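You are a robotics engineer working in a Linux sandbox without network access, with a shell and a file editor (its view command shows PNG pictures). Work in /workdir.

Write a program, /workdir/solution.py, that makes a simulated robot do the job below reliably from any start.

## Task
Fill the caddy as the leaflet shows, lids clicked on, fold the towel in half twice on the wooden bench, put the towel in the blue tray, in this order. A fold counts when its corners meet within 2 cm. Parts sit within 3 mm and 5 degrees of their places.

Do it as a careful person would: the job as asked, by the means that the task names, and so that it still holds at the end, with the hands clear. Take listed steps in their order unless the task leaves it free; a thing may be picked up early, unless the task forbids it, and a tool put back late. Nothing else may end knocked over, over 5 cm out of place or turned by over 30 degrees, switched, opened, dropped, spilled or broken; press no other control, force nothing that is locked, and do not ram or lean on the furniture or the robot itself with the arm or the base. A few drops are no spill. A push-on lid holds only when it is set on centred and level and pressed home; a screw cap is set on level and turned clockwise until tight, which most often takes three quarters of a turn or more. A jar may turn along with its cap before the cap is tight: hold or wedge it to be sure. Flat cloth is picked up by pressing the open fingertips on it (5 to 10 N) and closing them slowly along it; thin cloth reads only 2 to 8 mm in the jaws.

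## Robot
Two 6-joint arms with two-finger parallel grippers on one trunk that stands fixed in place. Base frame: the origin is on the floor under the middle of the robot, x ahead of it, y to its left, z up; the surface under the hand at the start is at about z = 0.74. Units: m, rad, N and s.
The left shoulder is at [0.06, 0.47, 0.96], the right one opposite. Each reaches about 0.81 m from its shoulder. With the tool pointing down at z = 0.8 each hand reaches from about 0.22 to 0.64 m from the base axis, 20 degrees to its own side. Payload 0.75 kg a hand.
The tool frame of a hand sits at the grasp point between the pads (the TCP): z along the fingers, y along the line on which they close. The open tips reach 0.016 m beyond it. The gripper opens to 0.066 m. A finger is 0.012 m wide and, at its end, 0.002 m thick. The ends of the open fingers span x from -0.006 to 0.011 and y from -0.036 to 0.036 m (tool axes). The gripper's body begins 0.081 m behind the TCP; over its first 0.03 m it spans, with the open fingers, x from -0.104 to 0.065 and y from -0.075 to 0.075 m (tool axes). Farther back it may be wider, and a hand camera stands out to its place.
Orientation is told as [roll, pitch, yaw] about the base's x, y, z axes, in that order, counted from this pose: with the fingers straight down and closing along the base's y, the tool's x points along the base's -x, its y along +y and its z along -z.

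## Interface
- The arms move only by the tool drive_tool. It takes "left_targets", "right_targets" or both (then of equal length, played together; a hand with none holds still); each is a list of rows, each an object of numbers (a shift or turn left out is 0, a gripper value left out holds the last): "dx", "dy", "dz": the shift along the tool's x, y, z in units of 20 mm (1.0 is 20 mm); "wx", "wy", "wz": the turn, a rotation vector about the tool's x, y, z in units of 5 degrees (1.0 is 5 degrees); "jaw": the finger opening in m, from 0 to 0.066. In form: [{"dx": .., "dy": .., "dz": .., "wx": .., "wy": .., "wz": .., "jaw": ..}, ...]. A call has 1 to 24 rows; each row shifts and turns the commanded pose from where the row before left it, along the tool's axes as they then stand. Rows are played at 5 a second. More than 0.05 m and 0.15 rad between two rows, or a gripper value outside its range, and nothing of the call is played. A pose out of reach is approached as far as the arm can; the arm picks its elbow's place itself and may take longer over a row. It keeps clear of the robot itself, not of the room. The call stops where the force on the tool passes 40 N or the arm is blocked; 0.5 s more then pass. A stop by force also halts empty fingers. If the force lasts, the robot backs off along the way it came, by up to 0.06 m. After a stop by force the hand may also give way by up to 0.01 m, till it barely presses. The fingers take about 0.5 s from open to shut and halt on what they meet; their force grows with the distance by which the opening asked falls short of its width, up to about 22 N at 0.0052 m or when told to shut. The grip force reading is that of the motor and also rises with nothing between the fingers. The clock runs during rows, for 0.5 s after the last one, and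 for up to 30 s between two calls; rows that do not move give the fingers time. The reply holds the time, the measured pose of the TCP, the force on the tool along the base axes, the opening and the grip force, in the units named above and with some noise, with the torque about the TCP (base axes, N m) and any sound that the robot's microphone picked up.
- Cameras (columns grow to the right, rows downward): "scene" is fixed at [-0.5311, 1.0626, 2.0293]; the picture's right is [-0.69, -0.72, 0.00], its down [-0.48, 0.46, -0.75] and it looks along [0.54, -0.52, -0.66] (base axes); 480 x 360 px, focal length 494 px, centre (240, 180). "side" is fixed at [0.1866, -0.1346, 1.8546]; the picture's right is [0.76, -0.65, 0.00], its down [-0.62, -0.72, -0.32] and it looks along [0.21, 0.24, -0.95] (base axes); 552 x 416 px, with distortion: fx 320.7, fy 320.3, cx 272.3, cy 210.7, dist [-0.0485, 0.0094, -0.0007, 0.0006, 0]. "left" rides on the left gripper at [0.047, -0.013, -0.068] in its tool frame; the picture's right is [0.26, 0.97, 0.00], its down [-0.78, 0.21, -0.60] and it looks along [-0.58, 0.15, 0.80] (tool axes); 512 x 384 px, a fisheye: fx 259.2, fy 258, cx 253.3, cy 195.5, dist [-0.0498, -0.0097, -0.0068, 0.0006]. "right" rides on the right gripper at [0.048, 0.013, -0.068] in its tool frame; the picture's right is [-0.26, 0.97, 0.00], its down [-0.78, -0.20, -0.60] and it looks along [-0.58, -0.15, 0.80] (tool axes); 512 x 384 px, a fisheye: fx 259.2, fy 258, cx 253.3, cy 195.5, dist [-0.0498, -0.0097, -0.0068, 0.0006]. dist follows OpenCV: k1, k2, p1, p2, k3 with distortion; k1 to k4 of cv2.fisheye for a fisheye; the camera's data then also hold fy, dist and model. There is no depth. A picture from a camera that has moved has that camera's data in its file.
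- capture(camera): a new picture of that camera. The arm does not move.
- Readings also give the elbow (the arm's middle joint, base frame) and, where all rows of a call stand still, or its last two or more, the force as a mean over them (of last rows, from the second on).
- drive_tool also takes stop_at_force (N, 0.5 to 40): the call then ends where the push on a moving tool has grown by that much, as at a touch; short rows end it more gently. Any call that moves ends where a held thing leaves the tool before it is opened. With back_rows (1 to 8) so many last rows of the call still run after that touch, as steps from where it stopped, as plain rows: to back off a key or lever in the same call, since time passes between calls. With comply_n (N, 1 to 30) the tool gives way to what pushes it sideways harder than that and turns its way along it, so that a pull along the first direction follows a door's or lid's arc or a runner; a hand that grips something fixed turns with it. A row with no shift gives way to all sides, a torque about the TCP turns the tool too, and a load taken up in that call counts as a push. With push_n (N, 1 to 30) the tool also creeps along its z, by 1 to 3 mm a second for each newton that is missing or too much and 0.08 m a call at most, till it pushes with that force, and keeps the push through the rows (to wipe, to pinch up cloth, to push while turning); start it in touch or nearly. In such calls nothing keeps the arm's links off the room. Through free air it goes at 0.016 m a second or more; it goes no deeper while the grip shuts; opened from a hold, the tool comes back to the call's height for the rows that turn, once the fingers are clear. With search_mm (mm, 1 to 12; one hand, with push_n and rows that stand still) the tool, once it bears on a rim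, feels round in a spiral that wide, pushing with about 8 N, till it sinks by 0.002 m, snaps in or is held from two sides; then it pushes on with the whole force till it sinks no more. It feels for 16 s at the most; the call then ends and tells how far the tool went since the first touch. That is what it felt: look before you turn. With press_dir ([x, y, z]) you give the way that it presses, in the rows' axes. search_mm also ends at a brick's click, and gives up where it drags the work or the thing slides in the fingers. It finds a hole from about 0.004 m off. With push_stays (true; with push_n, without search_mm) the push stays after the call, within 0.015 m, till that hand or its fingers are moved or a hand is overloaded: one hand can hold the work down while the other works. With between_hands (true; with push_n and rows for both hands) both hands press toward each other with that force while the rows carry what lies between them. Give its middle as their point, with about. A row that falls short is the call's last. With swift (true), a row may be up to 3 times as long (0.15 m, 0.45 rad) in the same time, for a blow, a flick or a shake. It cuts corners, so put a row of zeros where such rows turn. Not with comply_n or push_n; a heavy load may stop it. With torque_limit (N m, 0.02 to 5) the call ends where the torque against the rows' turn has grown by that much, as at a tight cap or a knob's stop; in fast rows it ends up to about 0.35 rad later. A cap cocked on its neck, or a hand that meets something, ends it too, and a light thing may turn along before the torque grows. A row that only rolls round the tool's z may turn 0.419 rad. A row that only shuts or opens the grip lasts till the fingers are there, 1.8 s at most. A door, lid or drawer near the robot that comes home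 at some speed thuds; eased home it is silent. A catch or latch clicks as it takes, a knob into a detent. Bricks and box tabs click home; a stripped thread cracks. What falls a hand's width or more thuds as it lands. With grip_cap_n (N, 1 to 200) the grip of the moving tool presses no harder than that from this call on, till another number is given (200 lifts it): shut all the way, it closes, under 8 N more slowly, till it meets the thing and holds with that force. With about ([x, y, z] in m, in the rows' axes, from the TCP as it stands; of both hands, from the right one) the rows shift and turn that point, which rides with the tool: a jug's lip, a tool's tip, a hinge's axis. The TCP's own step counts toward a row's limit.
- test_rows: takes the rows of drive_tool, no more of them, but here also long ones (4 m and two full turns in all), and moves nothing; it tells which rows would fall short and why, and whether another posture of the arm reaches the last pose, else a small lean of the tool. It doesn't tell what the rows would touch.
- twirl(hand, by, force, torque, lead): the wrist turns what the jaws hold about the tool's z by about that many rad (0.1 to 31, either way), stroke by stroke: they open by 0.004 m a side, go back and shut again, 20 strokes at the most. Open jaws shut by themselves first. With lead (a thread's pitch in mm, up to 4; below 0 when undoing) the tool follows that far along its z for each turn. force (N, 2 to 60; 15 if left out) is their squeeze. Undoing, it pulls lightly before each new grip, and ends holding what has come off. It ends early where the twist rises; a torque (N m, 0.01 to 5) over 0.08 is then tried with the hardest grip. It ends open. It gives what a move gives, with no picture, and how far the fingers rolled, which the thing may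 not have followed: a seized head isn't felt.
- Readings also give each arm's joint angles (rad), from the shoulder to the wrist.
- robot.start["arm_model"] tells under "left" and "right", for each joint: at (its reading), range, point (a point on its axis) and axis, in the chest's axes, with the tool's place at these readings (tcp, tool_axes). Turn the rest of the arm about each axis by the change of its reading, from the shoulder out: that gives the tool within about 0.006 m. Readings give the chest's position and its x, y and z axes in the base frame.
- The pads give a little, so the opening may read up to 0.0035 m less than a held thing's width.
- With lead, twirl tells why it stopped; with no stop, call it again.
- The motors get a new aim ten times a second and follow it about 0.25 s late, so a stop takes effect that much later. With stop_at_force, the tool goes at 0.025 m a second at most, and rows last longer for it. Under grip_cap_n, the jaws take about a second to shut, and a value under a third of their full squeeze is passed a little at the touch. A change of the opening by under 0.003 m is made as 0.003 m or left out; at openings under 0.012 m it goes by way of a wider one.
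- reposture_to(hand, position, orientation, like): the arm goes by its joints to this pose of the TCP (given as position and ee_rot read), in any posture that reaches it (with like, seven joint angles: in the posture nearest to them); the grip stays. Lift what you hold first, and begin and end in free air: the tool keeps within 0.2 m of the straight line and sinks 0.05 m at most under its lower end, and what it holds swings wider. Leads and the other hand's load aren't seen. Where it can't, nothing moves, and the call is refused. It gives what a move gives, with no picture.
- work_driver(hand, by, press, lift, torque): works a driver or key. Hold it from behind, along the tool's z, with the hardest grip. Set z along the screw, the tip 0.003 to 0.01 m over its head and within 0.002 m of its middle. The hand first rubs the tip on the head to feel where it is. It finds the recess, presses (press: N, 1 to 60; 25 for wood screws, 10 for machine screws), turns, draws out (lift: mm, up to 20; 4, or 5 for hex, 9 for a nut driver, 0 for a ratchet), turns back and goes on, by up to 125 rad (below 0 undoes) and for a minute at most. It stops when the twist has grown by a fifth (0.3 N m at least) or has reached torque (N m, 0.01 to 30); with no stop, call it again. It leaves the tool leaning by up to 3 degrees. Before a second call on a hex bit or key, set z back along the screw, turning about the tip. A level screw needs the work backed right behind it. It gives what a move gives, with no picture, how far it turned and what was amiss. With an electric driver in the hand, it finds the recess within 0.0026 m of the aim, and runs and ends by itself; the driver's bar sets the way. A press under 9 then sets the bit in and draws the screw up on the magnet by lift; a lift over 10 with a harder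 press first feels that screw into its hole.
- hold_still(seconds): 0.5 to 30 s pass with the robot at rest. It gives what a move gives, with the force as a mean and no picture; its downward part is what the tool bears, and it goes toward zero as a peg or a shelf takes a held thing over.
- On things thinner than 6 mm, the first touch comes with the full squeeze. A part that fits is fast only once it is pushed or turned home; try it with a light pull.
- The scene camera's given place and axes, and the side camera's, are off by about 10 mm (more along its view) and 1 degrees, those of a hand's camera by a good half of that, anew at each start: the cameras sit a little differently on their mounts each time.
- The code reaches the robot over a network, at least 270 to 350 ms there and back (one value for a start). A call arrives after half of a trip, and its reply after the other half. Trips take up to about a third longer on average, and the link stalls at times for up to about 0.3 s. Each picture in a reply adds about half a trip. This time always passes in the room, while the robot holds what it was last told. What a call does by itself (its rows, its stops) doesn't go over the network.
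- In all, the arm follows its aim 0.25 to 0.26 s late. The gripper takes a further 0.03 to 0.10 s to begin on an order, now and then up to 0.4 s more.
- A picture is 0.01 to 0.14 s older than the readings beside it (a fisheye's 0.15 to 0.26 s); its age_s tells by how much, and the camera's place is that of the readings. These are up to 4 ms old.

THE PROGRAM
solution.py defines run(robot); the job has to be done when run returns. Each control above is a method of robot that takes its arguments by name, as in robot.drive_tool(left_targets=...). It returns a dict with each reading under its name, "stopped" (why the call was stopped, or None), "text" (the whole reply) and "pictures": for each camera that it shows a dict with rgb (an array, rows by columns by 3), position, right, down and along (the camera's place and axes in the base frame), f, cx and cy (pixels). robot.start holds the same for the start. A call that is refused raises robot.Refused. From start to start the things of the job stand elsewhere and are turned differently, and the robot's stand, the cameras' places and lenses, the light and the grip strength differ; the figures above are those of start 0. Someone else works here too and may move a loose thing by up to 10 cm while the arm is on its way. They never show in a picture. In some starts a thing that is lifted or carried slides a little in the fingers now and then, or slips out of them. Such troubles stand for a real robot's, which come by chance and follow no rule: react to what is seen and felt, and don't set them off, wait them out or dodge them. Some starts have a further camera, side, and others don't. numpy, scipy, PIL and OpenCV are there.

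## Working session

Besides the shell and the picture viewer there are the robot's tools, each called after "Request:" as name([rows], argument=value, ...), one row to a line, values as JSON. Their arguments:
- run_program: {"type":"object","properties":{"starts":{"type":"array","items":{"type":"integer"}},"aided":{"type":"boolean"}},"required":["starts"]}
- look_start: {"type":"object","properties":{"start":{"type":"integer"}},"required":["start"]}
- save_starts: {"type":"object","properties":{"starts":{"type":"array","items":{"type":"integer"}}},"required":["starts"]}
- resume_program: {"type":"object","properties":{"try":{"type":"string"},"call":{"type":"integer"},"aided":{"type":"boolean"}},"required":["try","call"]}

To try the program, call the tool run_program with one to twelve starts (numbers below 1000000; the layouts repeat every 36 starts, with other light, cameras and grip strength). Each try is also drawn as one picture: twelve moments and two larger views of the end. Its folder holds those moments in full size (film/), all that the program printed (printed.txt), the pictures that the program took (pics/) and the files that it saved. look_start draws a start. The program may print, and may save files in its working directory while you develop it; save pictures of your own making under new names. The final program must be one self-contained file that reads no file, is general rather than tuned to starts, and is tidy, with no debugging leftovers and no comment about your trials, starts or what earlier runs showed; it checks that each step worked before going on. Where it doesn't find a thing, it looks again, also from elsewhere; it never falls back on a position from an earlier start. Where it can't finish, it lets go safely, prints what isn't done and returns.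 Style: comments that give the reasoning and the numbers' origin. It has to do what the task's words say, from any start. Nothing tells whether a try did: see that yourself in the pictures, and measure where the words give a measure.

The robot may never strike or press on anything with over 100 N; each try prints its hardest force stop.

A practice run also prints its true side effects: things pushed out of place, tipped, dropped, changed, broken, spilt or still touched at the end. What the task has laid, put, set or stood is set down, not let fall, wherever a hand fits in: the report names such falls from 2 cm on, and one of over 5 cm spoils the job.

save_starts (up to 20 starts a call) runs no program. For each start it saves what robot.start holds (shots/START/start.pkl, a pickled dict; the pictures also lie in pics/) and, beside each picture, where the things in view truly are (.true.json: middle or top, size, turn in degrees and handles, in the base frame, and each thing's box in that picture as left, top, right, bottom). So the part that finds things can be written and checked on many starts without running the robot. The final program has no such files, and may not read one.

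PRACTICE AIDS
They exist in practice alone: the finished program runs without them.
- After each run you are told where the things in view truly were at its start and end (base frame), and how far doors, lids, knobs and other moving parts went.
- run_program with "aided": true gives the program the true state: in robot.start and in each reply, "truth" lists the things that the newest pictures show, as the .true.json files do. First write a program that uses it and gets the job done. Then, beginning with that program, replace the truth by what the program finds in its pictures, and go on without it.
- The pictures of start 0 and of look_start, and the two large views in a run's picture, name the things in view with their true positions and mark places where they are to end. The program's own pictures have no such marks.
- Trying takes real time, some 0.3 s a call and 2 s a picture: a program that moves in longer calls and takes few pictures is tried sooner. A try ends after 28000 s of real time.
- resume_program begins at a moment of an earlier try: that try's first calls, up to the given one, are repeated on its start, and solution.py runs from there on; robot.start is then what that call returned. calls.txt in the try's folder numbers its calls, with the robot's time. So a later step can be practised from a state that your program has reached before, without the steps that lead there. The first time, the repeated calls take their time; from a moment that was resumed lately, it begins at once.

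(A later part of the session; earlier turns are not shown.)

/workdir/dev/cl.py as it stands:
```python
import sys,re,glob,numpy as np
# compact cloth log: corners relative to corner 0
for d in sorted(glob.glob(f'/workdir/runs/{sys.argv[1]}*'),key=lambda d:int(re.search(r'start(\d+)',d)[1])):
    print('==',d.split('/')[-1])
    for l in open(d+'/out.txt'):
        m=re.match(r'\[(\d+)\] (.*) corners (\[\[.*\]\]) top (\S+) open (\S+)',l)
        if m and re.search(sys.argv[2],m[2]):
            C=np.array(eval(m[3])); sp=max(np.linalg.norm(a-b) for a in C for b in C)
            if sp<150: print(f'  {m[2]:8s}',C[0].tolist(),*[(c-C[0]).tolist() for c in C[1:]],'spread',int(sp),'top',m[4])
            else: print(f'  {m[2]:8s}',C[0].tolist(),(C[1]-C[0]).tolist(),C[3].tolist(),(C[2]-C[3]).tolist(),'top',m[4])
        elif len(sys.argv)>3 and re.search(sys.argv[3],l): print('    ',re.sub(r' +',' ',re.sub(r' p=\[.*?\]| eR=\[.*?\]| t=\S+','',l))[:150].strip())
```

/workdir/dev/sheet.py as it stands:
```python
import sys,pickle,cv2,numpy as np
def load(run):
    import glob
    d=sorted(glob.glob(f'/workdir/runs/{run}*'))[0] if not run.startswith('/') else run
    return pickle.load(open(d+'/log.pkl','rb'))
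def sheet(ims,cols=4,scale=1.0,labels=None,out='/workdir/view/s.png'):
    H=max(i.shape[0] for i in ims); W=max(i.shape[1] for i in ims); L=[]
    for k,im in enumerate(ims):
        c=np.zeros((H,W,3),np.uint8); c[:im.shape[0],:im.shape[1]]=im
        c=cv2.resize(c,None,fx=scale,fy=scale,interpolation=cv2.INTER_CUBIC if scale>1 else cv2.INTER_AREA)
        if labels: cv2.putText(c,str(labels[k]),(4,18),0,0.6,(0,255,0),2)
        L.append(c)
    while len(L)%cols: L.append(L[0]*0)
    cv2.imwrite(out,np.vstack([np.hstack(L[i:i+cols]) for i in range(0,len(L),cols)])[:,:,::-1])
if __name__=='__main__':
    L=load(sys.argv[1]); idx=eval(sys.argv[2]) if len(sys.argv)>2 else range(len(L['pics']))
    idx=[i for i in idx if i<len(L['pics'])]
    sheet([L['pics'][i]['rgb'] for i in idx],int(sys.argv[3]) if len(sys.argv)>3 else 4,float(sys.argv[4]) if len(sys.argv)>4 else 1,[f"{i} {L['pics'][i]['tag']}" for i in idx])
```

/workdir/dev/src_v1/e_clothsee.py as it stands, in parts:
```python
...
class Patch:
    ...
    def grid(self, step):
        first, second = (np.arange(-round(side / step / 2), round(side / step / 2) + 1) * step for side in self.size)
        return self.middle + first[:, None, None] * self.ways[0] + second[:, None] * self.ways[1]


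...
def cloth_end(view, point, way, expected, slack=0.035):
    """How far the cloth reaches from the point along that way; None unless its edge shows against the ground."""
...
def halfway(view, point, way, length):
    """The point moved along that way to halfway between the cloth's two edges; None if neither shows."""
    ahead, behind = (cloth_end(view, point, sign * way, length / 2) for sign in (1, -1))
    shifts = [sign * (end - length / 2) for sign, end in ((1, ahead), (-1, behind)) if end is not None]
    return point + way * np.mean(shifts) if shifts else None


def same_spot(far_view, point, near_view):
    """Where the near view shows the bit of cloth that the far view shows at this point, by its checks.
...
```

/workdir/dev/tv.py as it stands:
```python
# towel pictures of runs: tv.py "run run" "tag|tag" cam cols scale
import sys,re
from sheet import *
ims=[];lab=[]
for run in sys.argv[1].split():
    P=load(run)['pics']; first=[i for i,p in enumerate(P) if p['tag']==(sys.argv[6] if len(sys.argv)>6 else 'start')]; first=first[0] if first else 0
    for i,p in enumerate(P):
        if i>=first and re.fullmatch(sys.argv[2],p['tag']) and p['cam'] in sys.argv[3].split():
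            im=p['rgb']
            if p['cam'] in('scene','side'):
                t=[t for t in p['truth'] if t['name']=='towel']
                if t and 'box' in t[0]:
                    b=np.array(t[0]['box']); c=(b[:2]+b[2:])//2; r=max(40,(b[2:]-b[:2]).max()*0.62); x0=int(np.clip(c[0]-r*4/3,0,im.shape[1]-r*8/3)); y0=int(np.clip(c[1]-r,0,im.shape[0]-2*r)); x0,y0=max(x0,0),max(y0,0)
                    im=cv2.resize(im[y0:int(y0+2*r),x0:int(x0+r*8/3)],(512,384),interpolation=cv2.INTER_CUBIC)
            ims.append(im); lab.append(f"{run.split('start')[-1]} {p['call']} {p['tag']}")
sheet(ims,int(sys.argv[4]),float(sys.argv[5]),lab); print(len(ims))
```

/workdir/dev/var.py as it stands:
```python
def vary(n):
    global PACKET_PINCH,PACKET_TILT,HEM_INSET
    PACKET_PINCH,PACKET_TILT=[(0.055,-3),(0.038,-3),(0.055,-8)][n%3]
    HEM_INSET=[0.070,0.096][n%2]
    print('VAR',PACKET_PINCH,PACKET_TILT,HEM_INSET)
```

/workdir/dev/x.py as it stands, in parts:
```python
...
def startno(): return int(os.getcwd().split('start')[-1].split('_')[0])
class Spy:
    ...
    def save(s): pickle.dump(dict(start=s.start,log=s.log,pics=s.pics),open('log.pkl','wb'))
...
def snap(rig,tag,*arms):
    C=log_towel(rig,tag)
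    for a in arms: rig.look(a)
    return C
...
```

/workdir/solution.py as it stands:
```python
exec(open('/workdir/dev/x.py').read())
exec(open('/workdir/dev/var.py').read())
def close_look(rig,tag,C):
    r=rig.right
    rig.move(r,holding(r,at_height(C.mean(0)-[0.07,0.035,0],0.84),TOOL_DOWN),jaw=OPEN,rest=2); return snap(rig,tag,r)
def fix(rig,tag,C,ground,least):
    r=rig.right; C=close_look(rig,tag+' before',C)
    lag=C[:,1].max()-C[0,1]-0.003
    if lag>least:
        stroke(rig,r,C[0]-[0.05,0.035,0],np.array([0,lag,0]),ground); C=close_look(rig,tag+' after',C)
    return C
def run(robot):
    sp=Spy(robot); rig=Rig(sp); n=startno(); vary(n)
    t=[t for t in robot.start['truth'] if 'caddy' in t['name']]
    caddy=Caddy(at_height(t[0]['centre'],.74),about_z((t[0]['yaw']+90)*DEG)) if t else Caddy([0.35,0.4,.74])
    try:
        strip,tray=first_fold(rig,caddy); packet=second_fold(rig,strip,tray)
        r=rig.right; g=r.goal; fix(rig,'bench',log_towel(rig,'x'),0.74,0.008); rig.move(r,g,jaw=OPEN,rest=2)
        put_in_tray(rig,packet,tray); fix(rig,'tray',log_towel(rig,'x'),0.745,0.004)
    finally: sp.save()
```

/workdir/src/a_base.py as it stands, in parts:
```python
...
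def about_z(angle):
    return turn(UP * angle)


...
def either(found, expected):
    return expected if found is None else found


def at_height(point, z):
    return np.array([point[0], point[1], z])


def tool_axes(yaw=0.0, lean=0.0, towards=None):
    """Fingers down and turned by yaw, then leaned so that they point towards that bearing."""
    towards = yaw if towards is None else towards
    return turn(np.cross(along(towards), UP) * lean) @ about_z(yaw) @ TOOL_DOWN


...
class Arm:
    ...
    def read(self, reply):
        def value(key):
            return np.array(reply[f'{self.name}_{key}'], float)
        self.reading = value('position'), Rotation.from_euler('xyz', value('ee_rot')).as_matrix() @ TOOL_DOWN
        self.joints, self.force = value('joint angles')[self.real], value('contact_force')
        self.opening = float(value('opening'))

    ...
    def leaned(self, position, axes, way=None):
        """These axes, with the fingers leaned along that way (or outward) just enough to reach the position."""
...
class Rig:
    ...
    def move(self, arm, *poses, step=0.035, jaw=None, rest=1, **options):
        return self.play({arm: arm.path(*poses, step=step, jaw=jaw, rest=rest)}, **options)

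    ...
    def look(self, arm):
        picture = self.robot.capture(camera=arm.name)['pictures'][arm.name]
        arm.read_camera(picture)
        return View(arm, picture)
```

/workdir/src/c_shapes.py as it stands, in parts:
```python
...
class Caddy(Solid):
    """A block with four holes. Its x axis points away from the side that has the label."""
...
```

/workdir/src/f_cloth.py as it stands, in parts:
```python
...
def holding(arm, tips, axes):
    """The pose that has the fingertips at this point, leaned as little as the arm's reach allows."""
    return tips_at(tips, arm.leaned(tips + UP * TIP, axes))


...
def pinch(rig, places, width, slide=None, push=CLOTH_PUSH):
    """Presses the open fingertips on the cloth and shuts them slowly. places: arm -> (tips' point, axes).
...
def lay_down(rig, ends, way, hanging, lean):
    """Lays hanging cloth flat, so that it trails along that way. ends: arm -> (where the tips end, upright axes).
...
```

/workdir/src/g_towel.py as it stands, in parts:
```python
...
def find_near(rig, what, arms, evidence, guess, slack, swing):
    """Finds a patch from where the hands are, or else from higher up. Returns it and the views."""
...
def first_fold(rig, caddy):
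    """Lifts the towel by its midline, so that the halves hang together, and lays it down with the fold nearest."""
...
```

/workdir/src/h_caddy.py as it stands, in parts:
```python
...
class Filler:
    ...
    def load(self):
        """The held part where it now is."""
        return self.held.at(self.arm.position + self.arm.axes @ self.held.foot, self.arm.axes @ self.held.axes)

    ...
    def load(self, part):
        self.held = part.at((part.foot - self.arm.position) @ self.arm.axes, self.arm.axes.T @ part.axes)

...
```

```bash
cd /workdir; cp -r src dev/src_v2; cat src/b_calib.py | sed -n 1,110p; python - <<'E'
import pickle,glob
s=pickle.load(open(glob.glob('/workdir/shots/*/start.pkl')[0],'rb'))
print(s['arm_model']['left']['range']); print(s['arm_model']['right']['range'])
E
```

```text
# ---------------------------------------------------------------- calibration on the bench's edges

# The bench top measures 0.68 by 1.30 m and stands square to the robot, its middle within 0.1 m of the place below.
BENCH_HALF = np.array([0.34, 0.65, 0])
BENCH_MIDDLE = np.array([0.56, 0.03, BENCH_Z])
OUTWARD = np.array([[-1.0, 0, 0], [0, 1, 0], [0, -1, 0]])    # its back edge lies in shadow


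def bench_edges(view):
    """For each edge of the bench that the view shows: its outward way and pixels along it."""
    wood = grow(grow(view.is_wood(), -2), 2)
    inner = np.argwhere(grow(wood, -2))[::23, ::-1]
    rim = np.argwhere(wood & ~grow(wood, -1) & ~grow(view.hidden, 4))[:, ::-1]
    rim = rim[(rim > 5).all(1) & (rim < np.array(wood.shape[::-1]) - 6).all(1)]
    rim, inner = (pixels[view.camera.rays(pixels)[:, 2] < -0.3] for pixels in (rim, inner))
    rim_rays, inner_rays, places = view.camera.rays(rim), view.camera.rays(inner), view.camera.on_plane(rim)
    slack = 0.11 + 0.4 * np.linalg.norm(places - view.camera.position, axis=1) ** 2   # 6 degrees, seen aslant
    smooth = cv2.GaussianBlur(view.rgb.astype(np.float32), (0, 0), 0.8)
    pick = np.random.default_rng(0)
    for outward in OUTWARD:
        near = np.flatnonzero(np.abs((places - BENCH_MIDDLE) @ outward - BENCH_HALF @ np.abs(outward)) < slack)
        if len(near) < 60:
            continue
        # A straight edge and the camera span a plane. Try those through pairs of rim pixels: the bench's
        # edge runs about the right way, has many rim pixels on it and next to no wood beyond it.
        normals = unit(np.cross(*rim_rays[pick.choice(near, (2, 800))]))
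        normals *= np.sign(normals @ outward)[:, None]
        square = unit(normals * [1, 1, 0]) @ outward > math.cos(16 * DEG)
        on = np.abs(normals @ rim_rays[near].T) < 0.005
        score = on.sum(1) * square * ((normals @ inner_rays.T > 0.01).mean(1) < 0.01)
        if score.max() < 60:
            continue
        chosen = near[on[np.argmax(score)]]
        chosen = chosen[np.argsort(places[chosen] @ np.cross(outward, UP))]
        chosen = chosen[np.linspace(0, len(chosen) - 1, 16).astype(int)]
        # The mask ends a little early, as colours blur: go on to the steepest change.
        across = unit(view.camera.project(view.camera.position + rim_rays[chosen] + normals[np.argmax(score)] * 0.01)
                      - rim[chosen])
        steps = np.arange(-2, 4.6, 0.25)
        profile = sample(smooth, rim[chosen, None] + across[:, None] * steps[:, None])
        change = np.linalg.norm(profile[:, 4:] - profile[:, :-4], axis=-1)
        yield outward, rim[chosen] + across * steps[2:-2][np.argmax(change, 1), None]


def calibrate(views):
    """Finds each arm's wrist error from views of the bench's edges. Returns the bench's middle."""
    arms = list(dict.fromkeys(view.arm for view in views))
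    whose = [arms.index(view.arm) for view in views]
    seen = [(i, outward, ray) for i, view in enumerate(views)
            for outward, pixels in bench_edges(view) for ray in view.arm.mount.rays(pixels)]
    index, outward, rays = (np.array(column) for column in zip(*seen))
    spins = np.array([view.arm.wrist_axes(view.joints) for view in views])
    positions, readings = (np.array([view.reading[k] for view in views]) for k in (0, 1))
    mounts = np.array([view.arm.mount.position for view in views])
    size = 2 + 6 * len(arms)

    # The unknowns count in their expected sizes: the bench's place 0.1 m, wrist offsets 3 degrees,
    # the mount's turn 0.5 degrees, and a single view's own error 0.6 degrees and 2 mm.
    def unpack(x):
        per_arm, per_view = x[2:size].reshape(-1, 6), x[size:].reshape(-1, 6)
        return (BENCH_MIDDLE + np.r_[x[:2], 0] * 0.1, per_arm[:, :3] * 3 * DEG, per_arm[:, 3:] * 0.5 * DEG,
                per_view[:, :3] * 0.6 * DEG, per_view[:, 3:] * 0.002)

    def tool_turns(wrists, strays):
        first, second, third = (turns(spins[:, k] * wrists[whose, k, None]) for k in range(3))
        return turns(strays) @ first @ second @ third @ readings

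    def residuals(x):
        middle, wrists, twists, strays, shifts = unpack(x)
        axes = tool_turns(wrists, strays)
        eyes = (positions + shifts + np.einsum('nij,nj->ni', axes, mounts))[index]
        gap = ((middle - eyes) * outward).sum(1) + np.abs(outward) @ BENCH_HALF
        normals = unit(outward * (eyes[:, 2:] - BENCH_Z) + UP * gap[:, None])
        miss = np.einsum('nij,nj,ni->n', (axes @ turns(twists)[whose])[index], rays, normals) / 0.004
        return np.r_[x, miss / (1 + (miss / limit) ** 2) ** 0.45]

    x = np.zeros(size + 6 * len(views))
    for limit in (30, 6, 2):    # pixels; ever less weight for what lies far off
        x = least_squares(residuals, x, method='lm', ftol=1e-3).x
    middle, wrists, twists, strays, _ = unpack(x)
    for arm, wrist, twist in zip(arms, wrists, twists):
        arm.wrist_error, arm.mount = wrist, arm.mount.moved(twist=twist)
        arm.wood = np.median([view.wood for view in views if view.arm is arm], 0)
        arm.goal = arm.position, arm.axes
    for view, axes in zip(views, tool_turns(wrists, strays)):
        view.place(axes)
    calibrate.debug = x[size:].reshape(-1, 6), residuals(x)[len(x):], index, outward, twists  #D
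    return middle


# Where the left hand looks from (the right one mirrors it): place, yaw and lean. Between them they show
# the whole working area and two edges of the bench, with each wrist joint turned differently.
LOOKOUTS = [((0.30, 0.22, 1.06), -10, -10), ((0.32, 0.38, 1.02), -40, 0), ((0.47, 0.28, 1.03), -100, 0)]


def survey(rig, shift=(0, 0, 0)):
    """Looks over the bench with both hands and calibrates them on the way. Returns the views."""
    views = []
    for place, yaw, lean in LOOKOUTS:
        rig.play({arm: arm.path((np.add(place, shift) * [1, arm.side, 1], tool_axes(yaw * DEG * arm.side, lean * DEG)),
                                jaw=OPEN, rest=2) for arm in rig.arms})
        rig.robot.tag='cal'  #D
        views += [rig.look(arm) for arm in rig.arms]
    rig.bench = calibrate(views)
    return views
[[-3.05433, 3.05433], [-1.81514, 1.22173], [0.0, 0.0], [0.03491, 3.10669], [-3.05433, 3.05433], [-1.8326, 2.19911], [-3.05433, 3.05433]]
[[-3.05433, 3.05433], [-1.81514, 1.22173], [0.0, 0.0], [0.03491, 3.10669], [-3.05433, 3.05433], [-1.8326, 2.19911], [-3.05433, 3.05433]]
```

```bash
cd /workdir; cat dev/fake.py | head -60; cat dev/lay.py | head -30; ls runs | tail -30 | tr '\n' ' '
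```

```text
# replays a logged try into the current code: python dev/fake.py RUN
import pickle,sys,os,numpy as np
class Fake:
    class Refused(Exception): pass
    def __init__(s,run):
        s.L=pickle.load(open(f'/workdir/runs/{run}/log.pkl','rb')); s.start=s.L['start']; s.n=0; s.pics={p['call']:p for p in s.L['pics']}
    def __getattr__(s,name):
        def f(**kw):
            if s.n>=len(s.L['log']): s.last=(name,kw); raise EOFError('end of log')
            c=s.L['log'][s.n]; s.n+=1
            assert c['name']==name,(s.n,c['name'],name)
            r=dict(c['reply'])
            if s.n in s.pics: r['pictures']={kw['camera']:s.pics[s.n]}
            return r
        return f
import json,glob,numpy as np
for s in range(36):
    th={}
    for f in sorted(glob.glob(f'shots/{s}/pics/*.true.json')):
        for t in json.load(open(f))['things']: th.setdefault(t['name'],{}).update(t)
    C=np.array(th['towel']['corners'])[:, :2]; T=th['blue tray']; cad=th['topping caddy']; b=th['wooden bench']
    T=T.get('centre',T.get('top')); c=C.mean(0)
    print(s,'fr %.2f'%(b['top'][0]-0.33),'tw %.2f %.2f'%tuple(c),'y %.2f %.2f'%(C[:,1].min(),C[:,1].max()),'tray %.3f %.3f'%tuple(T[:2]),'gap %.0f'%(1000*(C[:,1].min()-T[1]-0.108)),'cad %.2f %.2f'%tuple(cad['centre'][:2]))
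036_start31 036_start7 036_start8 037_start301 037_start304 038_start304 039_start36 039_start37 039_start38 039_start39 039_start40 039_start41 039_start42 039_start43 039_start44 039_start45 039_start46 039_start47 040_start48 040_start49 040_start50 040_start51 040_start52 040_start53 040_start54 040_start55 040_start56 040_start57 040_start58 040_start59 
```

```bash
cd /workdir; python dev/lay.py | awk '{print $1,$2,$3,$4,$5,$6,$10,$11,$12,$13,$14,$15,$16,$17}' | column -c 200; cat > dev/sol_mid.py <<'E'
exec(open('/workdir/dev/x.py').read())
def strip_place(towel, tray, caddy):
    right = tray.grid(0.01)[..., 1].max() + 0.015 + TOWEL[1] / 2
    return np.array([0.30, max(right,-0.02), BENCH_Z])
def mid1(rig,strip,tray,W,push):
    left,right=rig.arms
    rig.robot.tag='strip'
    strip, views = find_near(rig, 'folded towel', rig.arms, cloth_evidence, strip, 0.05, 9 * DEG)
    ahead, across = strip.ways
    rig.move(left, (np.array([0.33, 0.32, 0.98]), tool_axes(-30 * DEG)))
    rig.move(right, holding(right, at_height(strip.middle - ahead*0.04, 0.95), TOOL_DOWN), rest=2)
    rig.robot.tag='high2'
    high=rig.look(right)
    point=strip.middle
    point=either(halfway(high,point,across,STRIP[1]),point); point=either(halfway(high,point,ahead,STRIP[0]),point)
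    print('ends',[cloth_end(high,point,s*across,.23) for s in(1,-1)],[cloth_end(high,point,s*ahead,.08) for s in(1,-1)],'point',point)
    axes=right.leaned(at_height(point,BENCH_Z+TIP),tool_axes(strip.bearing),ahead)
    rig.move(right,holding(right,at_height(point,0.80),axes),jaw=W,rest=2)
    rig.robot.tag='low2'
    point=either(same_spot(high,point,rig.look(right)),point)
    print('point',point,'lean',np.degrees(np.arccos(-axes[2,2])))
    ok=pinch(rig,{right:(point,axes)},W,push=push)
    print('two jaw',right.opening,ok); snap(rig,'held',right)
    if not ok: return
    axes=tool_axes(strip.bearing)
    rig.move(right,holding(right,at_height(point,0.97),axes),step=0.012,rest=3)
    print('up jaw',right.opening); snap(rig,'up',right)
    end=np.array([point[0],tray.grid(0.01)[..., 1].max()+0.06,BENCH_Z])
    end[1]=max(end[1],-0.2)
    lay_down(rig,{right:(end,TOOL_DOWN)},np.array([0,1.,0]),0.20,35*DEG)
    rig.move(right,holding(right,at_height(end+[-0.04,0.10,0],0.90),TOOL_DOWN),jaw=OPEN,rest=2)
    snap(rig,'fold 2',right)
def run(robot):
    sp=Spy(robot); rig=Rig(sp); n=startno()
    t=[t for t in robot.start['truth'] if 'caddy' in t['name']]
    caddy=Caddy(at_height(t[0]['centre'],.74),about_z((t[0]['yaw']+90)*DEG)) if t else Caddy([0.35,0.4,.74])
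    W=[0.064,0.056,0.044][n%3]; push=[9,14][n//3%2]; print('VAR',W,push)
    try:
        strip,tray=first_fold(rig,caddy); mid1(rig,strip,tray,W,push)
    finally: sp.save()
E
cp dev/sol_mid.py solution.py
```

```text
bash: column: command not found
```

Request:
run_program(starts=[60,61,62,63,64,65,66,67,68], aided=true)

```text
start 60: the program ran to its end; ended at 111 s after 59 calls; force stops 0; side effects: none; picture: runs/041_start60/film.png
truly, at the start (base frame, m): topping caddy middle [0.322, 0.382, 0.755], turned -76.0 degrees; syrup bottle middle [0.412, 0.57, 0.799], turned -17.0 degrees; oil bottle middle [0.551, 0.331, 0.799], turned -62.0 degrees; sugar shaker middle [0.69, 0.475, 0.772], turned -8.0 degrees; cocoa shaker middle [0.598, 0.421, 0.772], turned 142.0 degrees; bottle lid middle [0.703, 0.409, 0.757], turned 116.0 degrees; bottle lid middle [0.53, 0.427, 0.757], turned 87.0 degrees; shaker lid middle [0.622, 0.587, 0.747], turned 4.0 degrees; shaker lid middle [0.678, 0.307, 0.747], turned 139.0 degrees; towel middle [0.452, 0.054, 0.741], its own corners [[0.286, -0.179, 0.741], [0.604, -0.183, 0.741], [0.611, 0.279, 0.741], [0.294, 0.282, 0.743]], 100% lying open; wooden bench top [0.56, 0.05, 0.74], turned -90.0 degrees; blue tray top [0.415, -0.315, 0.745], turned -90.0 degrees; blue tray middle [0.415, -0.315, 0.755], turned -90.0 degrees
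truly, at the end (base frame, m): topping caddy middle [0.322, 0.382, 0.755], turned -76.0 degrees; syrup bottle middle [0.412, 0.57, 0.799], turned -17.0 degrees; oil bottle middle [0.551, 0.331, 0.799], turned -62.0 degrees; sugar shaker middle [0.69, 0.475, 0.772], turned -8.0 degrees; cocoa shaker middle [0.598, 0.421, 0.772], turned 142.0 degrees; bottle lid middle [0.703, 0.409, 0.757], turned 116.0 degrees; bottle lid middle [0.53, 0.427, 0.757], turned 87.0 degrees; shaker lid middle [0.622, 0.587, 0.747], turned 4.0 degrees; shaker lid middle [0.678, 0.307, 0.747], turned 139.0 degrees; towel middle [0.345, -0.071, 0.746], its own corners [[0.443, 0.027, 0.746], [0.427, -0.011, 0.741], [0.39, 0.058, 0.741], [0.36, 0.058, 0.741]], 31% lying open; wooden bench top [0.56, 0.05, 0.74], turned -90.0 degrees; blue tray top [0.415, -0.317, 0.745], turned -90.0 degrees; blue tray middle [0.415, -0.317, 0.755], turned -90.0 degrees

start 61: the program ran to its end; ended at 107 s after 59 calls; force stops 0; side effects: none; picture: runs/041_start61/film.png
truly, at the start (base frame, m): topping caddy middle [0.358, 0.368, 0.755], turned -86.0 degrees; syrup bottle middle [0.743, 0.449, 0.799], turned -123.0 degrees; oil bottle middle [0.589, 0.397, 0.799], turned -176.0 degrees; sugar shaker middle [0.635, 0.475, 0.772], turned 48.0 degrees; cocoa shaker middle [0.34, 0.549, 0.772], turned 158.0 degrees; bottle lid middle [0.564, 0.576, 0.757], turned -1.0 degrees; bottle lid middle [0.473, 0.363, 0.757], turned -87.0 degrees; shaker lid middle [0.493, 0.545, 0.747], turned -47.0 degrees; shaker lid middle [0.667, 0.552, 0.747], turned 90.0 degrees; towel middle [0.474, 0.072, 0.741], its own corners [[0.303, -0.157, 0.741], [0.619, -0.169, 0.741], [0.64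, 0.291, 0.741], [0.325, 0.298, 0.754]], 100% lying open; wooden bench top [0.56, 0.05, 0.74], turned -90.0 degrees; blue tray top [0.415, -0.315, 0.745], turned -90.0 degrees; blue tray middle [0.415, -0.315, 0.755], turned -90.0 degrees
truly, at the end (base frame, m): topping caddy middle [0.358, 0.368, 0.755], turned -86.0 degrees; syrup bottle middle [0.743, 0.449, 0.799], turned -123.0 degrees; oil bottle middle [0.589, 0.397, 0.799], turned -176.0 degrees; sugar shaker middle [0.635, 0.475, 0.772], turned 48.0 degrees; cocoa shaker middle [0.34, 0.549, 0.772], turned 158.0 degrees; bottle lid middle [0.564, 0.576, 0.757], turned -1.0 degrees; bottle lid middle [0.473, 0.363, 0.757], turned -87.0 degrees; shaker lid middle [0.493, 0.545, 0.747], turned -47.0 degrees; shaker lid middle [0.667, 0.552, 0.747], turned 90.0 degrees; towel middle [0.355, -0.057, 0.75], its own corners [[0.413, 0.067, 0.741], [0.421, 0.019, 0.741], [0.414, 0.066, 0.744], [0.41, 0.062, 0.743]], 26% lying open; wooden bench top [0.56, 0.05, 0.74], turned -90.0 degrees; blue tray top [0.415, -0.315, 0.745], turned -90.0 degrees; blue tray middle [0.415, -0.315, 0.755], turned -90.0 degrees; topping set leaflet middle [0.751, 0.082, 0.873], turned -98.0 degrees

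start 62: the program ran to its end; ended at 104 s after 60 calls; force stops 0; side effects: none; picture: runs/041_start62/film.png
truly, at the start (base frame, m): topping caddy middle [0.359, 0.385, 0.755], turned -91.0 degrees; syrup bottle middle [0.44, 0.527, 0.799], turned -64.0 degrees; oil bottle middle [0.483, 0.385, 0.799], turned 30.0 degrees; sugar shaker middle [0.732, 0.54, 0.772], turned -57.0 degrees; cocoa shaker middle [0.722, 0.313, 0.772], turned -133.0 degrees; bottle lid middle [0.444, 0.627, 0.757], turned 66.0 degrees; bottle lid middle [0.506, 0.321, 0.757], turned -22.0 degrees; shaker lid middle [0.359, 0.54, 0.747], turned -98.0 degrees; shaker lid middle [0.603, 0.44, 0.747], turned -49.0 degrees; towel middle [0.452, 0.054, 0.741], its own corners [[0.286, -0.179, 0.741], [0.604, -0.183, 0.741], [0.611, 0.279, 0.741], [0.294, 0.282, 0.743]], 100% lying open; wooden bench top [0.56, 0.05, 0.74], turned -90.0 degrees; blue tray top [0.415, -0.315, 0.745], turned -90.0 degrees; blue tray middle [0.415, -0.315, 0.755], turned -90.0 degrees
truly, at the end (base frame, m): topping caddy middle [0.359, 0.385, 0.755], turned -91.0 degrees; syrup bottle middle [0.44, 0.527, 0.799], turned -64.0 degrees; oil bottle middle [0.483, 0.385, 0.799], turned 30.0 degrees; sugar shaker middle [0.732, 0.54, 0.772], turned -57.0 degrees; cocoa shaker middle [0.722, 0.313, 0.772], turned -133.0 degrees; bottle lid middle [0.444, 0.627, 0.757], turned 66.0 degrees; bottle lid middle [0.506, 0.321, 0.757], turned -22.0 degrees; shaker lid middle [0.359, 0.54, 0.747], turned -98.0 degrees; shaker lid middle [0.603, 0.44, 0.747], turned -49.0 degrees; towel middle [0.38, -0.042, 0.747], its own corners [[0.447, 0.085, 0.741], [0.458, 0.061, 0.741], [0.429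, 0.08, 0.745], [0.42, 0.078, 0.743]], 28% lying open; wooden bench top [0.56, 0.05, 0.74], turned -90.0 degrees; blue tray top [0.415, -0.315, 0.745], turned -90.0 degrees; blue tray middle [0.415, -0.315, 0.755], turned -90.0 degrees; topping set leaflet middle [0.766, 0.013, 0.873], turned -84.0 degrees

start 63: the program ran to its end; ended at 111 s after 59 calls; force stops 0; side effects: none; picture: runs/041_start63/film.png
truly, at the start (base frame, m): topping caddy middle [0.274, 0.355, 0.755], turned -92.0 degrees; syrup bottle middle [0.676, 0.338, 0.799], turned -69.0 degrees; oil bottle middle [0.294, 0.467, 0.799], turned -145.0 degrees; sugar shaker middle [0.663, 0.256, 0.772], turned -96.0 degrees; cocoa shaker middle [0.612, 0.525, 0.772], turned 117.0 degrees; bottle lid middle [0.546, 0.45, 0.757], turned 2.0 degrees; bottle lid middle [0.733, 0.297, 0.757], turned -2.0 degrees; shaker lid middle [0.398, 0.367, 0.747], turned -124.0 degrees; shaker lid middle [0.56, 0.326, 0.747], turned -148.0 degrees; towel middle [0.455, 0.017, 0.741], its own corners [[0.285, -0.212, 0.741], [0.601, -0.223, 0.741], [0.617, 0.237, 0.747], [0.302, 0.248, 0.743]], 100% lying open; wooden bench top [0.51, 0.0, 0.74], turned -90.0 degrees; blue tray top [0.365, -0.365, 0.745], turned -90.0 degrees; topping set leaflet middle [0.709, -0.003, 0.873], turned -90.0 degrees; blue tray middle [0.365, -0.365, 0.755], turned -90.0 degrees
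truly, at the end (base frame, m): topping caddy middle [0.274, 0.355, 0.755], turned -92.0 degrees; syrup bottle middle [0.676, 0.338, 0.799], turned -69.0 degrees; oil bottle middle [0.294, 0.467, 0.799], turned -145.0 degrees; sugar shaker middle [0.663, 0.256, 0.772], turned -96.0 degrees; cocoa shaker middle [0.612, 0.525, 0.772], turned 117.0 degrees; bottle lid middle [0.546, 0.45, 0.757], turned 2.0 degrees; bottle lid middle [0.733, 0.297, 0.757], turned -2.0 degrees; shaker lid middle [0.398, 0.367, 0.747], turned -124.0 degrees; shaker lid middle [0.56, 0.326, 0.747], turned -148.0 degrees; towel middle [0.356, -0.109, 0.746], its own corners [[0.432, 0.024, 0.741], [0.452, -0.022, 0.742], [0.426, -0.01, 0.746], [0.421, -0.013, 0.744]], 28% lying open; wooden bench top [0.51, 0.0, 0.74], turned -90.0 degrees; blue tray top [0.365, -0.365, 0.745], turned -90.0 degrees; blue tray middle [0.365, -0.365, 0.755], turned -90.0 degrees; topping set leaflet middle [0.709, -0.003, 0.873], turned -90.0 degrees

start 64: the program ran to its end; ended at 114 s after 60 calls; force stops 0; side effects: none; picture: runs/041_start64/film.png
truly, at the start (base frame, m): topping caddy middle [0.358, 0.353, 0.755], turned -87.0 degrees; syrup bottle middle [0.467, 0.575, 0.799], turned 156.0 degrees; oil bottle middle [0.572, 0.386, 0.799], turned -76.0 degrees; sugar shaker middle [0.606, 0.456, 0.772], turned -174.0 degrees; cocoa shaker middle [0.64, 0.339, 0.772], turned -35.0 degrees; bottle lid middle [0.622, 0.272, 0.757], turned -58.0 degrees; bottle lid middle [0.477, 0.36, 0.757], turned -65.0 degrees; shaker lid middle [0.778, 0.401, 0.747], turned 96.0 degrees; shaker lid middle [0.518, 0.478, 0.747], turned 2.0 degrees; towel middle [0.463, 0.008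, 0.741], its own corners [[0.314, -0.236, 0.741], [0.631, -0.217, 0.741], [0.606, 0.243, 0.741], [0.289, 0.224, 0.743]], 100% lying open; wooden bench top [0.61, 0.0, 0.74], turned -90.0 degrees; blue tray top [0.465, -0.365, 0.745], turned -90.0 degrees; blue tray middle [0.465, -0.365, 0.755], turned -90.0 degrees
truly, at the end (base frame, m): topping caddy middle [0.358, 0.353, 0.755], turned -87.0 degrees; syrup bottle middle [0.467, 0.575, 0.799], turned 156.0 degrees; oil bottle middle [0.572, 0.386, 0.799], turned -76.0 degrees; sugar shaker middle [0.606, 0.456, 0.772], turned -174.0 degrees; cocoa shaker middle [0.64, 0.339, 0.772], turned -35.0 degrees; bottle lid middle [0.622, 0.272, 0.757], turned -58.0 degrees; bottle lid middle [0.477, 0.36, 0.757], turned -65.0 degrees; shaker lid middle [0.778, 0.401, 0.747], turned 96.0 degrees; shaker lid middle [0.518, 0.478, 0.747], turned 2.0 degrees; towel middle [0.363, -0.092, 0.746], its own corners [[0.447, 0.024, 0.741], [0.456, 0.005, 0.742], [0.427, 0.023, 0.743], [0.411, 0.022, 0.743]], 28% lying open; wooden bench top [0.61, 0.0, 0.74], turned -90.0 degrees; blue tray top [0.465, -0.365, 0.745], turned -90.0 degrees; blue tray middle [0.465, -0.365, 0.755], turned -90.0 degrees

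start 65: the program ran to its end; ended at 105 s after 59 calls; force stops 0; side effects: none; picture: runs/041_start65/film.png
truly, at the start (base frame, m): topping caddy middle [0.384, 0.378, 0.755], turned -91.0 degrees; syrup bottle middle [0.748, 0.291, 0.799], turned -55.0 degrees; oil bottle middle [0.543, 0.476, 0.799], turned 102.0 degrees; sugar shaker middle [0.536, 0.375, 0.772], turned 158.0 degrees; cocoa shaker middle [0.495, 0.287, 0.772], turned -67.0 degrees; bottle lid middle [0.601, 0.413, 0.757], turned 83.0 degrees; bottle lid middle [0.63, 0.324, 0.757], turned -117.0 degrees; shaker lid middle [0.429, 0.537, 0.747], turned 168.0 degrees; shaker lid middle [0.702, 0.366, 0.747], turned -146.0 degrees; towel middle [0.531, -0.008, 0.741], its own corners [[0.368, -0.243, 0.741], [0.685, -0.243, 0.741], [0.688, 0.218, 0.741], [0.371, 0.219, 0.743]], 100% lying open; wooden bench top [0.61, 0.0, 0.74], turned -90.0 degrees; blue tray top [0.465, -0.365, 0.745], turned -90.0 degrees; blue tray middle [0.465, -0.365, 0.755], turned -90.0 degrees
truly, at the end (base frame, m): topping caddy middle [0.384, 0.378, 0.755], turned -91.0 degrees; syrup bottle middle [0.748, 0.291, 0.799], turned -55.0 degrees; oil bottle middle [0.543, 0.476, 0.799], turned 102.0 degrees; sugar shaker middle [0.536, 0.375, 0.772], turned 158.0 degrees; cocoa shaker middle [0.495, 0.287, 0.772], turned -67.0 degrees; bottle lid middle [0.601, 0.413, 0.757], turned 83.0 degrees; bottle lid middle [0.63, 0.324, 0.757], turned -117.0 degrees; shaker lid middle [0.429, 0.537, 0.747], turned 168.0 degrees; shaker lid middle [0.702, 0.366, 0.747], turned -146.0 degrees; towel middle [0.361, -0.109, 0.749], its own corners [[0.44, 0.007, 0.741], [0.445, -0.019,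 0.741], [0.424, 0.008, 0.744], [0.419, 0.005, 0.743]], 27% lying open; wooden bench top [0.61, 0.0, 0.74], turned -90.0 degrees; blue tray top [0.465, -0.365, 0.745], turned -90.0 degrees; blue tray middle [0.465, -0.365, 0.755], turned -90.0 degrees

start 66: the program ran to its end; ended at 113 s after 59 calls; force stops 0; side effects: none; picture: runs/041_start66/film.png
truly, at the start (base frame, m): topping caddy middle [0.368, 0.389, 0.755], turned -124.0 degrees; syrup bottle middle [0.573, 0.321, 0.799], turned 126.0 degrees; oil bottle middle [0.389, 0.575, 0.799], turned 29.0 degrees; sugar shaker middle [0.624, 0.617, 0.772], turned 21.0 degrees; cocoa shaker middle [0.744, 0.36, 0.772], turned -74.0 degrees; bottle lid middle [0.617, 0.438, 0.757], turned -2.0 degrees; bottle lid middle [0.524, 0.43, 0.757], turned 34.0 degrees; shaker lid middle [0.682, 0.288, 0.747], turned -2.0 degrees; shaker lid middle [0.705, 0.45, 0.747], turned -22.0 degrees; towel middle [0.432, 0.06, 0.741], its own corners [[0.271, -0.176, 0.741], [0.588, -0.174, 0.741], [0.587, 0.287, 0.741], [0.27, 0.285, 0.743]], 100% lying open; wooden bench top [0.56, 0.05, 0.74], turned -90.0 degrees; blue tray top [0.415, -0.315, 0.745], turned -90.0 degrees; blue tray middle [0.415, -0.315, 0.755], turned -90.0 degrees; topping set leaflet middle [0.776, -0.01, 0.873], turned -94.0 degrees
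truly, at the end (base frame, m): topping caddy middle [0.368, 0.389, 0.755], turned -124.0 degrees; syrup bottle middle [0.573, 0.321, 0.799], turned 126.0 degrees; oil bottle middle [0.389, 0.575, 0.799], turned 29.0 degrees; sugar shaker middle [0.624, 0.617, 0.772], turned 21.0 degrees; cocoa shaker middle [0.744, 0.36, 0.772], turned -74.0 degrees; bottle lid middle [0.617, 0.438, 0.757], turned -2.0 degrees; bottle lid middle [0.524, 0.43, 0.757], turned 34.0 degrees; shaker lid middle [0.682, 0.288, 0.747], turned -2.0 degrees; shaker lid middle [0.705, 0.45, 0.747], turned -22.0 degrees; towel middle [0.362, -0.052, 0.753], its own corners [[0.423, 0.063, 0.741], [0.424, 0.026, 0.741], [0.43, 0.056, 0.742], [0.412, 0.061, 0.743]], 25% lying open; wooden bench top [0.56, 0.05, 0.74], turned -90.0 degrees; blue tray top [0.415, -0.315, 0.745], turned -90.0 degrees; blue tray middle [0.415, -0.315, 0.755], turned -90.0 degrees

start 67: the program ran to its end; ended at 106 s after 59 calls; force stops 0; side effects: none; picture: runs/041_start67/film.png
truly, at the start (base frame, m): topping caddy middle [0.263, 0.376, 0.755], turned -95.0 degrees; syrup bottle middle [0.584, 0.521, 0.799], turned 75.0 degrees; oil bottle middle [0.377, 0.464, 0.799], turned 179.0 degrees; sugar shaker middle [0.473, 0.466, 0.772], turned 30.0 degrees; cocoa shaker middle [0.564, 0.316, 0.772], turned -162.0 degrees; bottle lid middle [0.586, 0.448, 0.757], turned -111.0 degrees; bottle lid middle [0.298, 0.492, 0.757], turned -167.0 degrees; shaker lid middle [0.439, 0.352, 0.747], turned 37.0 degrees; shaker lid middle [0.449, 0.566, 0.747], turned -106.0 degrees; towel middle [0.389, 0.047, 0.741], its own corners [[0.224, -0.187, 0.741], [0.542, -0.189, 0.741],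 [0.547, 0.272, 0.741], [0.23, 0.275, 0.743]], 100% lying open; wooden bench top [0.51, 0.05, 0.74], turned -90.0 degrees; blue tray top [0.365, -0.315, 0.745], turned -90.0 degrees; blue tray middle [0.365, -0.315, 0.755], turned -90.0 degrees; topping set leaflet middle [0.723, 0.117, 0.873], turned -90.0 degrees
truly, at the end (base frame, m): topping caddy middle [0.263, 0.376, 0.755], turned -95.0 degrees; syrup bottle middle [0.584, 0.521, 0.799], turned 75.0 degrees; oil bottle middle [0.377, 0.464, 0.799], turned 179.0 degrees; sugar shaker middle [0.473, 0.466, 0.772], turned 30.0 degrees; cocoa shaker middle [0.564, 0.316, 0.772], turned -162.0 degrees; bottle lid middle [0.586, 0.448, 0.757], turned -111.0 degrees; bottle lid middle [0.298, 0.492, 0.757], turned -167.0 degrees; shaker lid middle [0.439, 0.352, 0.747], turned 37.0 degrees; shaker lid middle [0.449, 0.566, 0.747], turned -106.0 degrees; towel middle [0.344, -0.063, 0.751], its own corners [[0.377, 0.068, 0.741], [0.392, 0.039, 0.741], [0.395, 0.066, 0.741], [0.378, 0.063, 0.743]], 26% lying open; wooden bench top [0.51, 0.05, 0.74], turned -90.0 degrees; blue tray top [0.365, -0.315, 0.745], turned -90.0 degrees; blue tray middle [0.365, -0.315, 0.755], turned -90.0 degrees; topping set leaflet middle [0.723, 0.117, 0.873], turned -90.0 degrees

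start 68: the program ran to its end; ended at 105 s after 59 calls; force stops 0; side effects: none; picture: runs/041_start68/film.png
truly, at the start (base frame, m): topping caddy middle [0.311, 0.373, 0.755], turned -95.0 degrees; syrup bottle middle [0.447, 0.565, 0.799], turned -163.0 degrees; oil bottle middle [0.513, 0.332, 0.799], turned 123.0 degrees; sugar shaker middle [0.476, 0.464, 0.772], turned -64.0 degrees; cocoa shaker middle [0.673, 0.308, 0.772], turned -139.0 degrees; bottle lid middle [0.584, 0.611, 0.757], turned 112.0 degrees; bottle lid middle [0.36, 0.524, 0.757], turned -80.0 degrees; shaker lid middle [0.594, 0.398, 0.747], turned -36.0 degrees; shaker lid middle [0.42, 0.377, 0.747], turned 96.0 degrees; towel middle [0.452, 0.054, 0.741], its own corners [[0.286, -0.179, 0.741], [0.604, -0.183, 0.741], [0.611, 0.279, 0.741], [0.294, 0.282, 0.743]], 100% lying open; wooden bench top [0.56, 0.05, 0.74], turned -90.0 degrees; blue tray top [0.415, -0.315, 0.745], turned -90.0 degrees; blue tray middle [0.415, -0.315, 0.755], turned -90.0 degrees
truly, at the end (base frame, m): topping caddy middle [0.311, 0.373, 0.755], turned -95.0 degrees; syrup bottle middle [0.447, 0.565, 0.799], turned -163.0 degrees; oil bottle middle [0.513, 0.332, 0.799], turned 123.0 degrees; sugar shaker middle [0.476, 0.464, 0.772], turned -64.0 degrees; cocoa shaker middle [0.673, 0.308, 0.772], turned -139.0 degrees; bottle lid middle [0.584, 0.611, 0.757], turned 112.0 degrees; bottle lid middle [0.36, 0.524, 0.757], turned -80.0 degrees; shaker lid middle [0.594, 0.398, 0.747], turned -36.0 degrees; shaker lid middle [0.42, 0.377, 0.747], turned 96.0 degrees; towel middle [0.368, -0.042, 0.744], its own corners [[0.445, 0.078, 0.741], [0.46, 0.049, 0.742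], [0.43, 0.076, 0.743], [0.414, 0.076, 0.743]], 28% lying open; wooden bench top [0.56, 0.05, 0.74], turned -90.0 degrees; blue tray top [0.415, -0.315, 0.745], turned -90.0 degrees; blue tray middle [0.415, -0.315, 0.755], turned -90.0 degrees
```

```bash
cd /workdir; python dev/cl.py 041 "fold|held|up" "VAR|jaw |point|touch"; cd dev; python tv.py "041_start61 041_start62 041_start66" "held|up|fold 2" "scene right" 6 0.55
```

```text
== 041_start60
     VAR 0.064 9
     [19] touch l e=[ 1.6 -0.2 2.7] F=[-8.7 4.4 10.5] jaw=0.04
     [19] touch r e=[0.7 0.7 2. ] F=[-2.8 -2.8 9.5] jaw=0.04
  fold 1   [417, -198, 741] [8, 5, 0] [431, 263, 741] [3, 5, 1] top 0.756
     ends [np.float64(0.22850000000000004), np.float64(0.23050000000000004)] [np.float64(0.08150000000000003), np.float64(0.08150000000000003)] point [0.36
     point [0.364 0.031 0.742] lean 7.999999999999981
     [42] touch r e=[-0.1 0.2 2.3] F=[ -7.5 -11.9 10.7] jaw=0.0621
     two jaw 0.0029 True
  held     [427, -161, 741] [9, 5, 0] [427, 238, 741] [3, 4, 1] top 0.791
     up jaw 0.0029
  up       [439, 23, 773] [-5, -19, 6] [-40, 50, -15] [-68, 47, -24] spread 96 top 0.991
  fold 2   [443, 27, 746] [-16, -38, -5] [-53, 31, -5] [-83, 31, -5] spread 96 top 0.765
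== 041_start61
     VAR 0.056 9
     [19] touch l e=[ 1.6 -1.4 1.2] F=[-5.4 2.9 7.8] jaw=0.0399
     [19] touch r e=[2.3 1.1 2.2] F=[-1.1 -1.6 8.6] jaw=0.0399
  fold 1   [429, -201, 741] [5, 3, 1] [435, 260, 741] [4, 3, 2] top 0.756
     ends [np.float64(0.22950000000000004), np.float64(0.22950000000000004)] [np.float64(0.08050000000000003), np.float64(0.08050000000000003)] point [0.36
     point [0.368 0.0355 0.742 ] lean 7.999999999999981
     [42] touch r e=[2.3 1.1 4.1] F=[-4.2 -7.8 9.3] jaw=0.0561
     two jaw 0.0036 True
  held     [424, -180, 741] [6, 14, 2] [435, 240, 741] [3, 3, 2] top 0.785
     up jaw 0.0033
  up       [422, 27, 743] [-6, -16, 15] [7, 25, 11] [1, 18, 12] spread 43 top 0.984
  fold 2   [413, 67, 741] [8, -48, 0] [1, -1, 3] [-3, -5, 2] spread 48 top 0.777
== 041_start62
     VAR 0.044 9
     [19] touch l e=[ 0.3 -1.1 1.4] F=[-6.5 3.9 10.8] jaw=0.04
     [19] touch r e=[-1.4 -0.5 1.1] F=[ 3.6 2.8 10.9] jaw=0.04
  fold 1   [436, -190, 741] [7, 3, 0] [450, 271, 741] [1, 3, 2] top 0.756
     ends [np.float64(0.22650000000000003), np.float64(0.22750000000000004)] [np.float64(0.08050000000000003), np.float64(0.08050000000000003)] point [0.38
     point [0.3842 0.0491 0.742 ] lean 21.999999999999996
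     [43] touch r e=[1.3 2. 5.4] F=[-3.2 -6.2 11. ] jaw=0.0439
     two jaw 0.004 True
  held     [440, -170, 741] [7, 4, 0] [451, 251, 741] [2, 4, 2] top 0.781
     up jaw 0.004
  up       [439, 53, 742] [8, -18, 7] [-13, 10, 10] [-23, 2, 11] spread 37 top 0.985
  fold 2   [447, 85, 741] [11, -24, 0] [-18, -5, 4] [-27, -7, 2] spread 41 top 0.768
== 041_start63
     VAR 0.064 14
     [19] touch l e=[ 1.6 -1.1 1.4] F=[-6. 5.3 8.3] jaw=0.04
     [19] touch r e=[1.3 2.2 2.4] F=[-1. -2. 9.] jaw=0.04
  fold 1   [426, -247, 741] [7, 5, 0] [436, 213, 741] [1, 5, 1] top 0.756
     ends [np.float64(0.23050000000000004), np.float64(0.23150000000000004)] [np.float64(0.08050000000000003), None] point [ 0.3667 -0.0075 0.742 ]
     point [ 0.3667 -0.0075 0.742 ] lean 0.0
     [42] touch r e=[1.2 0.7 2.9] F=[ 0.9 2.2 14. ] jaw=0.0614
     two jaw 0.0035 True
  held     [425, -233, 742] [9, 10, 0] [436, 180, 741] [1, 5, 1] top 0.791
     up jaw 0.0035
  up       [431, -31, 741] [12, -2, 17] [2, 31, 35] [-4, 25, 36] spread 46 top 0.988
  fold 2   [432, 24, 741] [20, -46, 1] [-6, -34, 5] [-11, -37, 3] spread 50 top 0.778
== 041_start64
     VAR 0.056 14
     [19] touch l e=[0.2 0.6 2. ] F=[-4.6 3.2 11. ] jaw=0.04
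     [19] touch r e=[0.3 0.9 2.6] F=[ 1.7 -0.5 9. ] jaw=0.04
  fold 1   [422, -247, 741] [8, 4, 0] [436, 214, 741] [2, 4, 1] top 0.756
     ends [np.float64(0.23250000000000004), np.float64(0.23350000000000004)] [np.float64(0.08050000000000003), None] point [ 0.3686 -0.0085 0.742 ]
     point [ 0.3696 -0.0095 0.742 ] lean 0.0
     [42] touch r e=[-0.2 3. 4.9] F=[ 1.9 2.3 15.7] jaw=0.0554
     two jaw 0.004 True
  held     [429, -220, 741] [8, 4, 0] [435, 200, 741] [2, 4, 2] top 0.777
     up jaw 0.004
  up       [448, -18, 742] [6, 5, 5] [-22, 14, 1] [-36, 1, 2] spread 42 top 0.972
  fold 2   [447, 24, 741] [9, -19, 1] [-20, -1, 2] [-36, -2, 2] spread 48 top 0.767
== 041_start65
     VAR 0.044 14
     [19] touch l e=[-0.1 0.3 3.2] F=[-12.7 9.7 10.4] jaw=0.0403
     [19] touch r e=[-0.5 -0.5 1.4] F=[-6.8 -4.2 10.2] jaw=0.04
  fold 1   [427, -245, 741] [9, 4, 0] [429, 215, 741] [2, 5, 1] top 0.757
     ends [np.float64(0.23150000000000004), np.float64(0.23150000000000004)] [np.float64(0.08150000000000003), np.float64(0.08150000000000003)] point [ 0.3
     point [ 0.3615 -0.0011 0.742 ] lean 0.0
     [42] touch r e=[1.1 0.5 3.8] F=[-5.2 -7.9 13.2] jaw=0.0437
     two jaw 0.0037 True
  held     [429, -225, 741] [8, 4, 0] [430, 197, 741] [2, 5, 1] top 0.784
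     up jaw 0.0037
  up       [431, -20, 750] [3, -1, 7] [-13, 24, 5] [-16, 18, 8] spread 29 top 0.985
  fold 2   [440, 7, 741] [5, -26, 0] [-16, 1, 3] [-21, -2, 2] spread 35 top 0.773
== 041_start66
     VAR 0.064 9
     [19] touch l e=[ 0.5 -0.8 2.1] F=[-4.2 1.5 7.3] jaw=0.0402
     [19] touch r e=[-0.2 -0.8 -0.1] F=[-1.5 -0.9 5.2] jaw=0.0398
  fold 1   [416, -203, 741] [10, 4, 0] [433, 257, 741] [1, 5, 1] top 0.756
     ends [np.float64(0.22450000000000003), np.float64(0.22550000000000003)] [np.float64(0.07950000000000003), np.float64(0.07950000000000003)] point [0.36
     point [0.3638 0.0268 0.742 ] lean 4.999999999999992
     [42] touch r e=[ 0. -0.6 -1.2] F=[2.4 1.9 7. ] jaw=0.0632
     two jaw 0.0082 True
  held     [415, -182, 742] [11, 12, 0] [433, 235, 741] [1, 4, 2] top 0.792
     up jaw 0.0082
  up       [410, 8, 749] [1, -9, 20] [8, 14, 21] [-5, 16, 11] spread 27 top 0.998
  fold 2   [423, 63, 741] [1, -37, 0] [7, -7, 1] [-11, -2, 2] spread 37 top 0.775
== 041_start67
     VAR 0.056 9
     [19] touch l e=[-0.2 0.3 0.3] F=[-3.7 3.2 7.9] jaw=0.0399
     [19] touch r e=[0.5 0.4 1.1] F=[-0.6 -0.4 9.3] jaw=0.0399
  fold 1   [419, -197, 741] [7, 5, 0] [445, 264, 741] [6, 3, 2] top 0.757
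     ends [np.float64(0.22750000000000004), np.float64(0.22850000000000004)] [np.float64(0.08150000000000003), np.float64(0.08050000000000003)] point [0.36
     point [0.3706 0.0399 0.742 ] lean 22.999999999999993
     [42] touch r e=[3.1 2.4 5. ] F=[-1.2 0.4 10.1] jaw=0.056
     two jaw 0.0032 True
  held     [413, -178, 742] [9, 15, 0] [442, 243, 741] [5, 4, 2] top 0.785
     up jaw 0.0032
  up       [384, 57, 743] [6, -2, 17] [16, 10, 13] [3, 8, 13] spread 22 top 0.997
  fold 2   [377, 68, 741] [15, -29, 0] [18, -2, 0] [1, -5, 2] spread 32 top 0.777
== 041_start68
     VAR 0.044 9
     [19] touch l e=[ 1.5 -1.1 3.9] F=[ 0.9 0.7 11.4] jaw=0.0402
     [19] touch r e=[0.8 0.8 1.4] F=[-1.9 -2.3 10.9] jaw=0.04
  fold 1   [432, -205, 741] [7, 4, 0] [429, 255, 741] [1, 6, 1] top 0.756
     ends [np.float64(0.22750000000000004), np.float64(0.22750000000000004)] [np.float64(0.07950000000000003), np.float64(0.08050000000000003)] point [0.36
     point [0.3665 0.0325 0.742 ] lean 3.0000000000000444
     [42] touch r e=[0.7 1.2 1.1] F=[ 3.4 4.8 10.7] jaw=0.0442
     two jaw 0.0044 True
  held     [435, -184, 741] [6, 6, 1] [431, 238, 741] [1, 5, 1] top 0.784
     up jaw 0.0044
  up       [447, 38, 752] [10, -22, 9] [-17, 5, 6] [-30, -5, 5] spread 43 top 0.987
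  fold 2   [445, 78, 741] [15, -29, 1] [-15, -2, 2] [-31, -2, 2] spread 53 top 0.762
18
```

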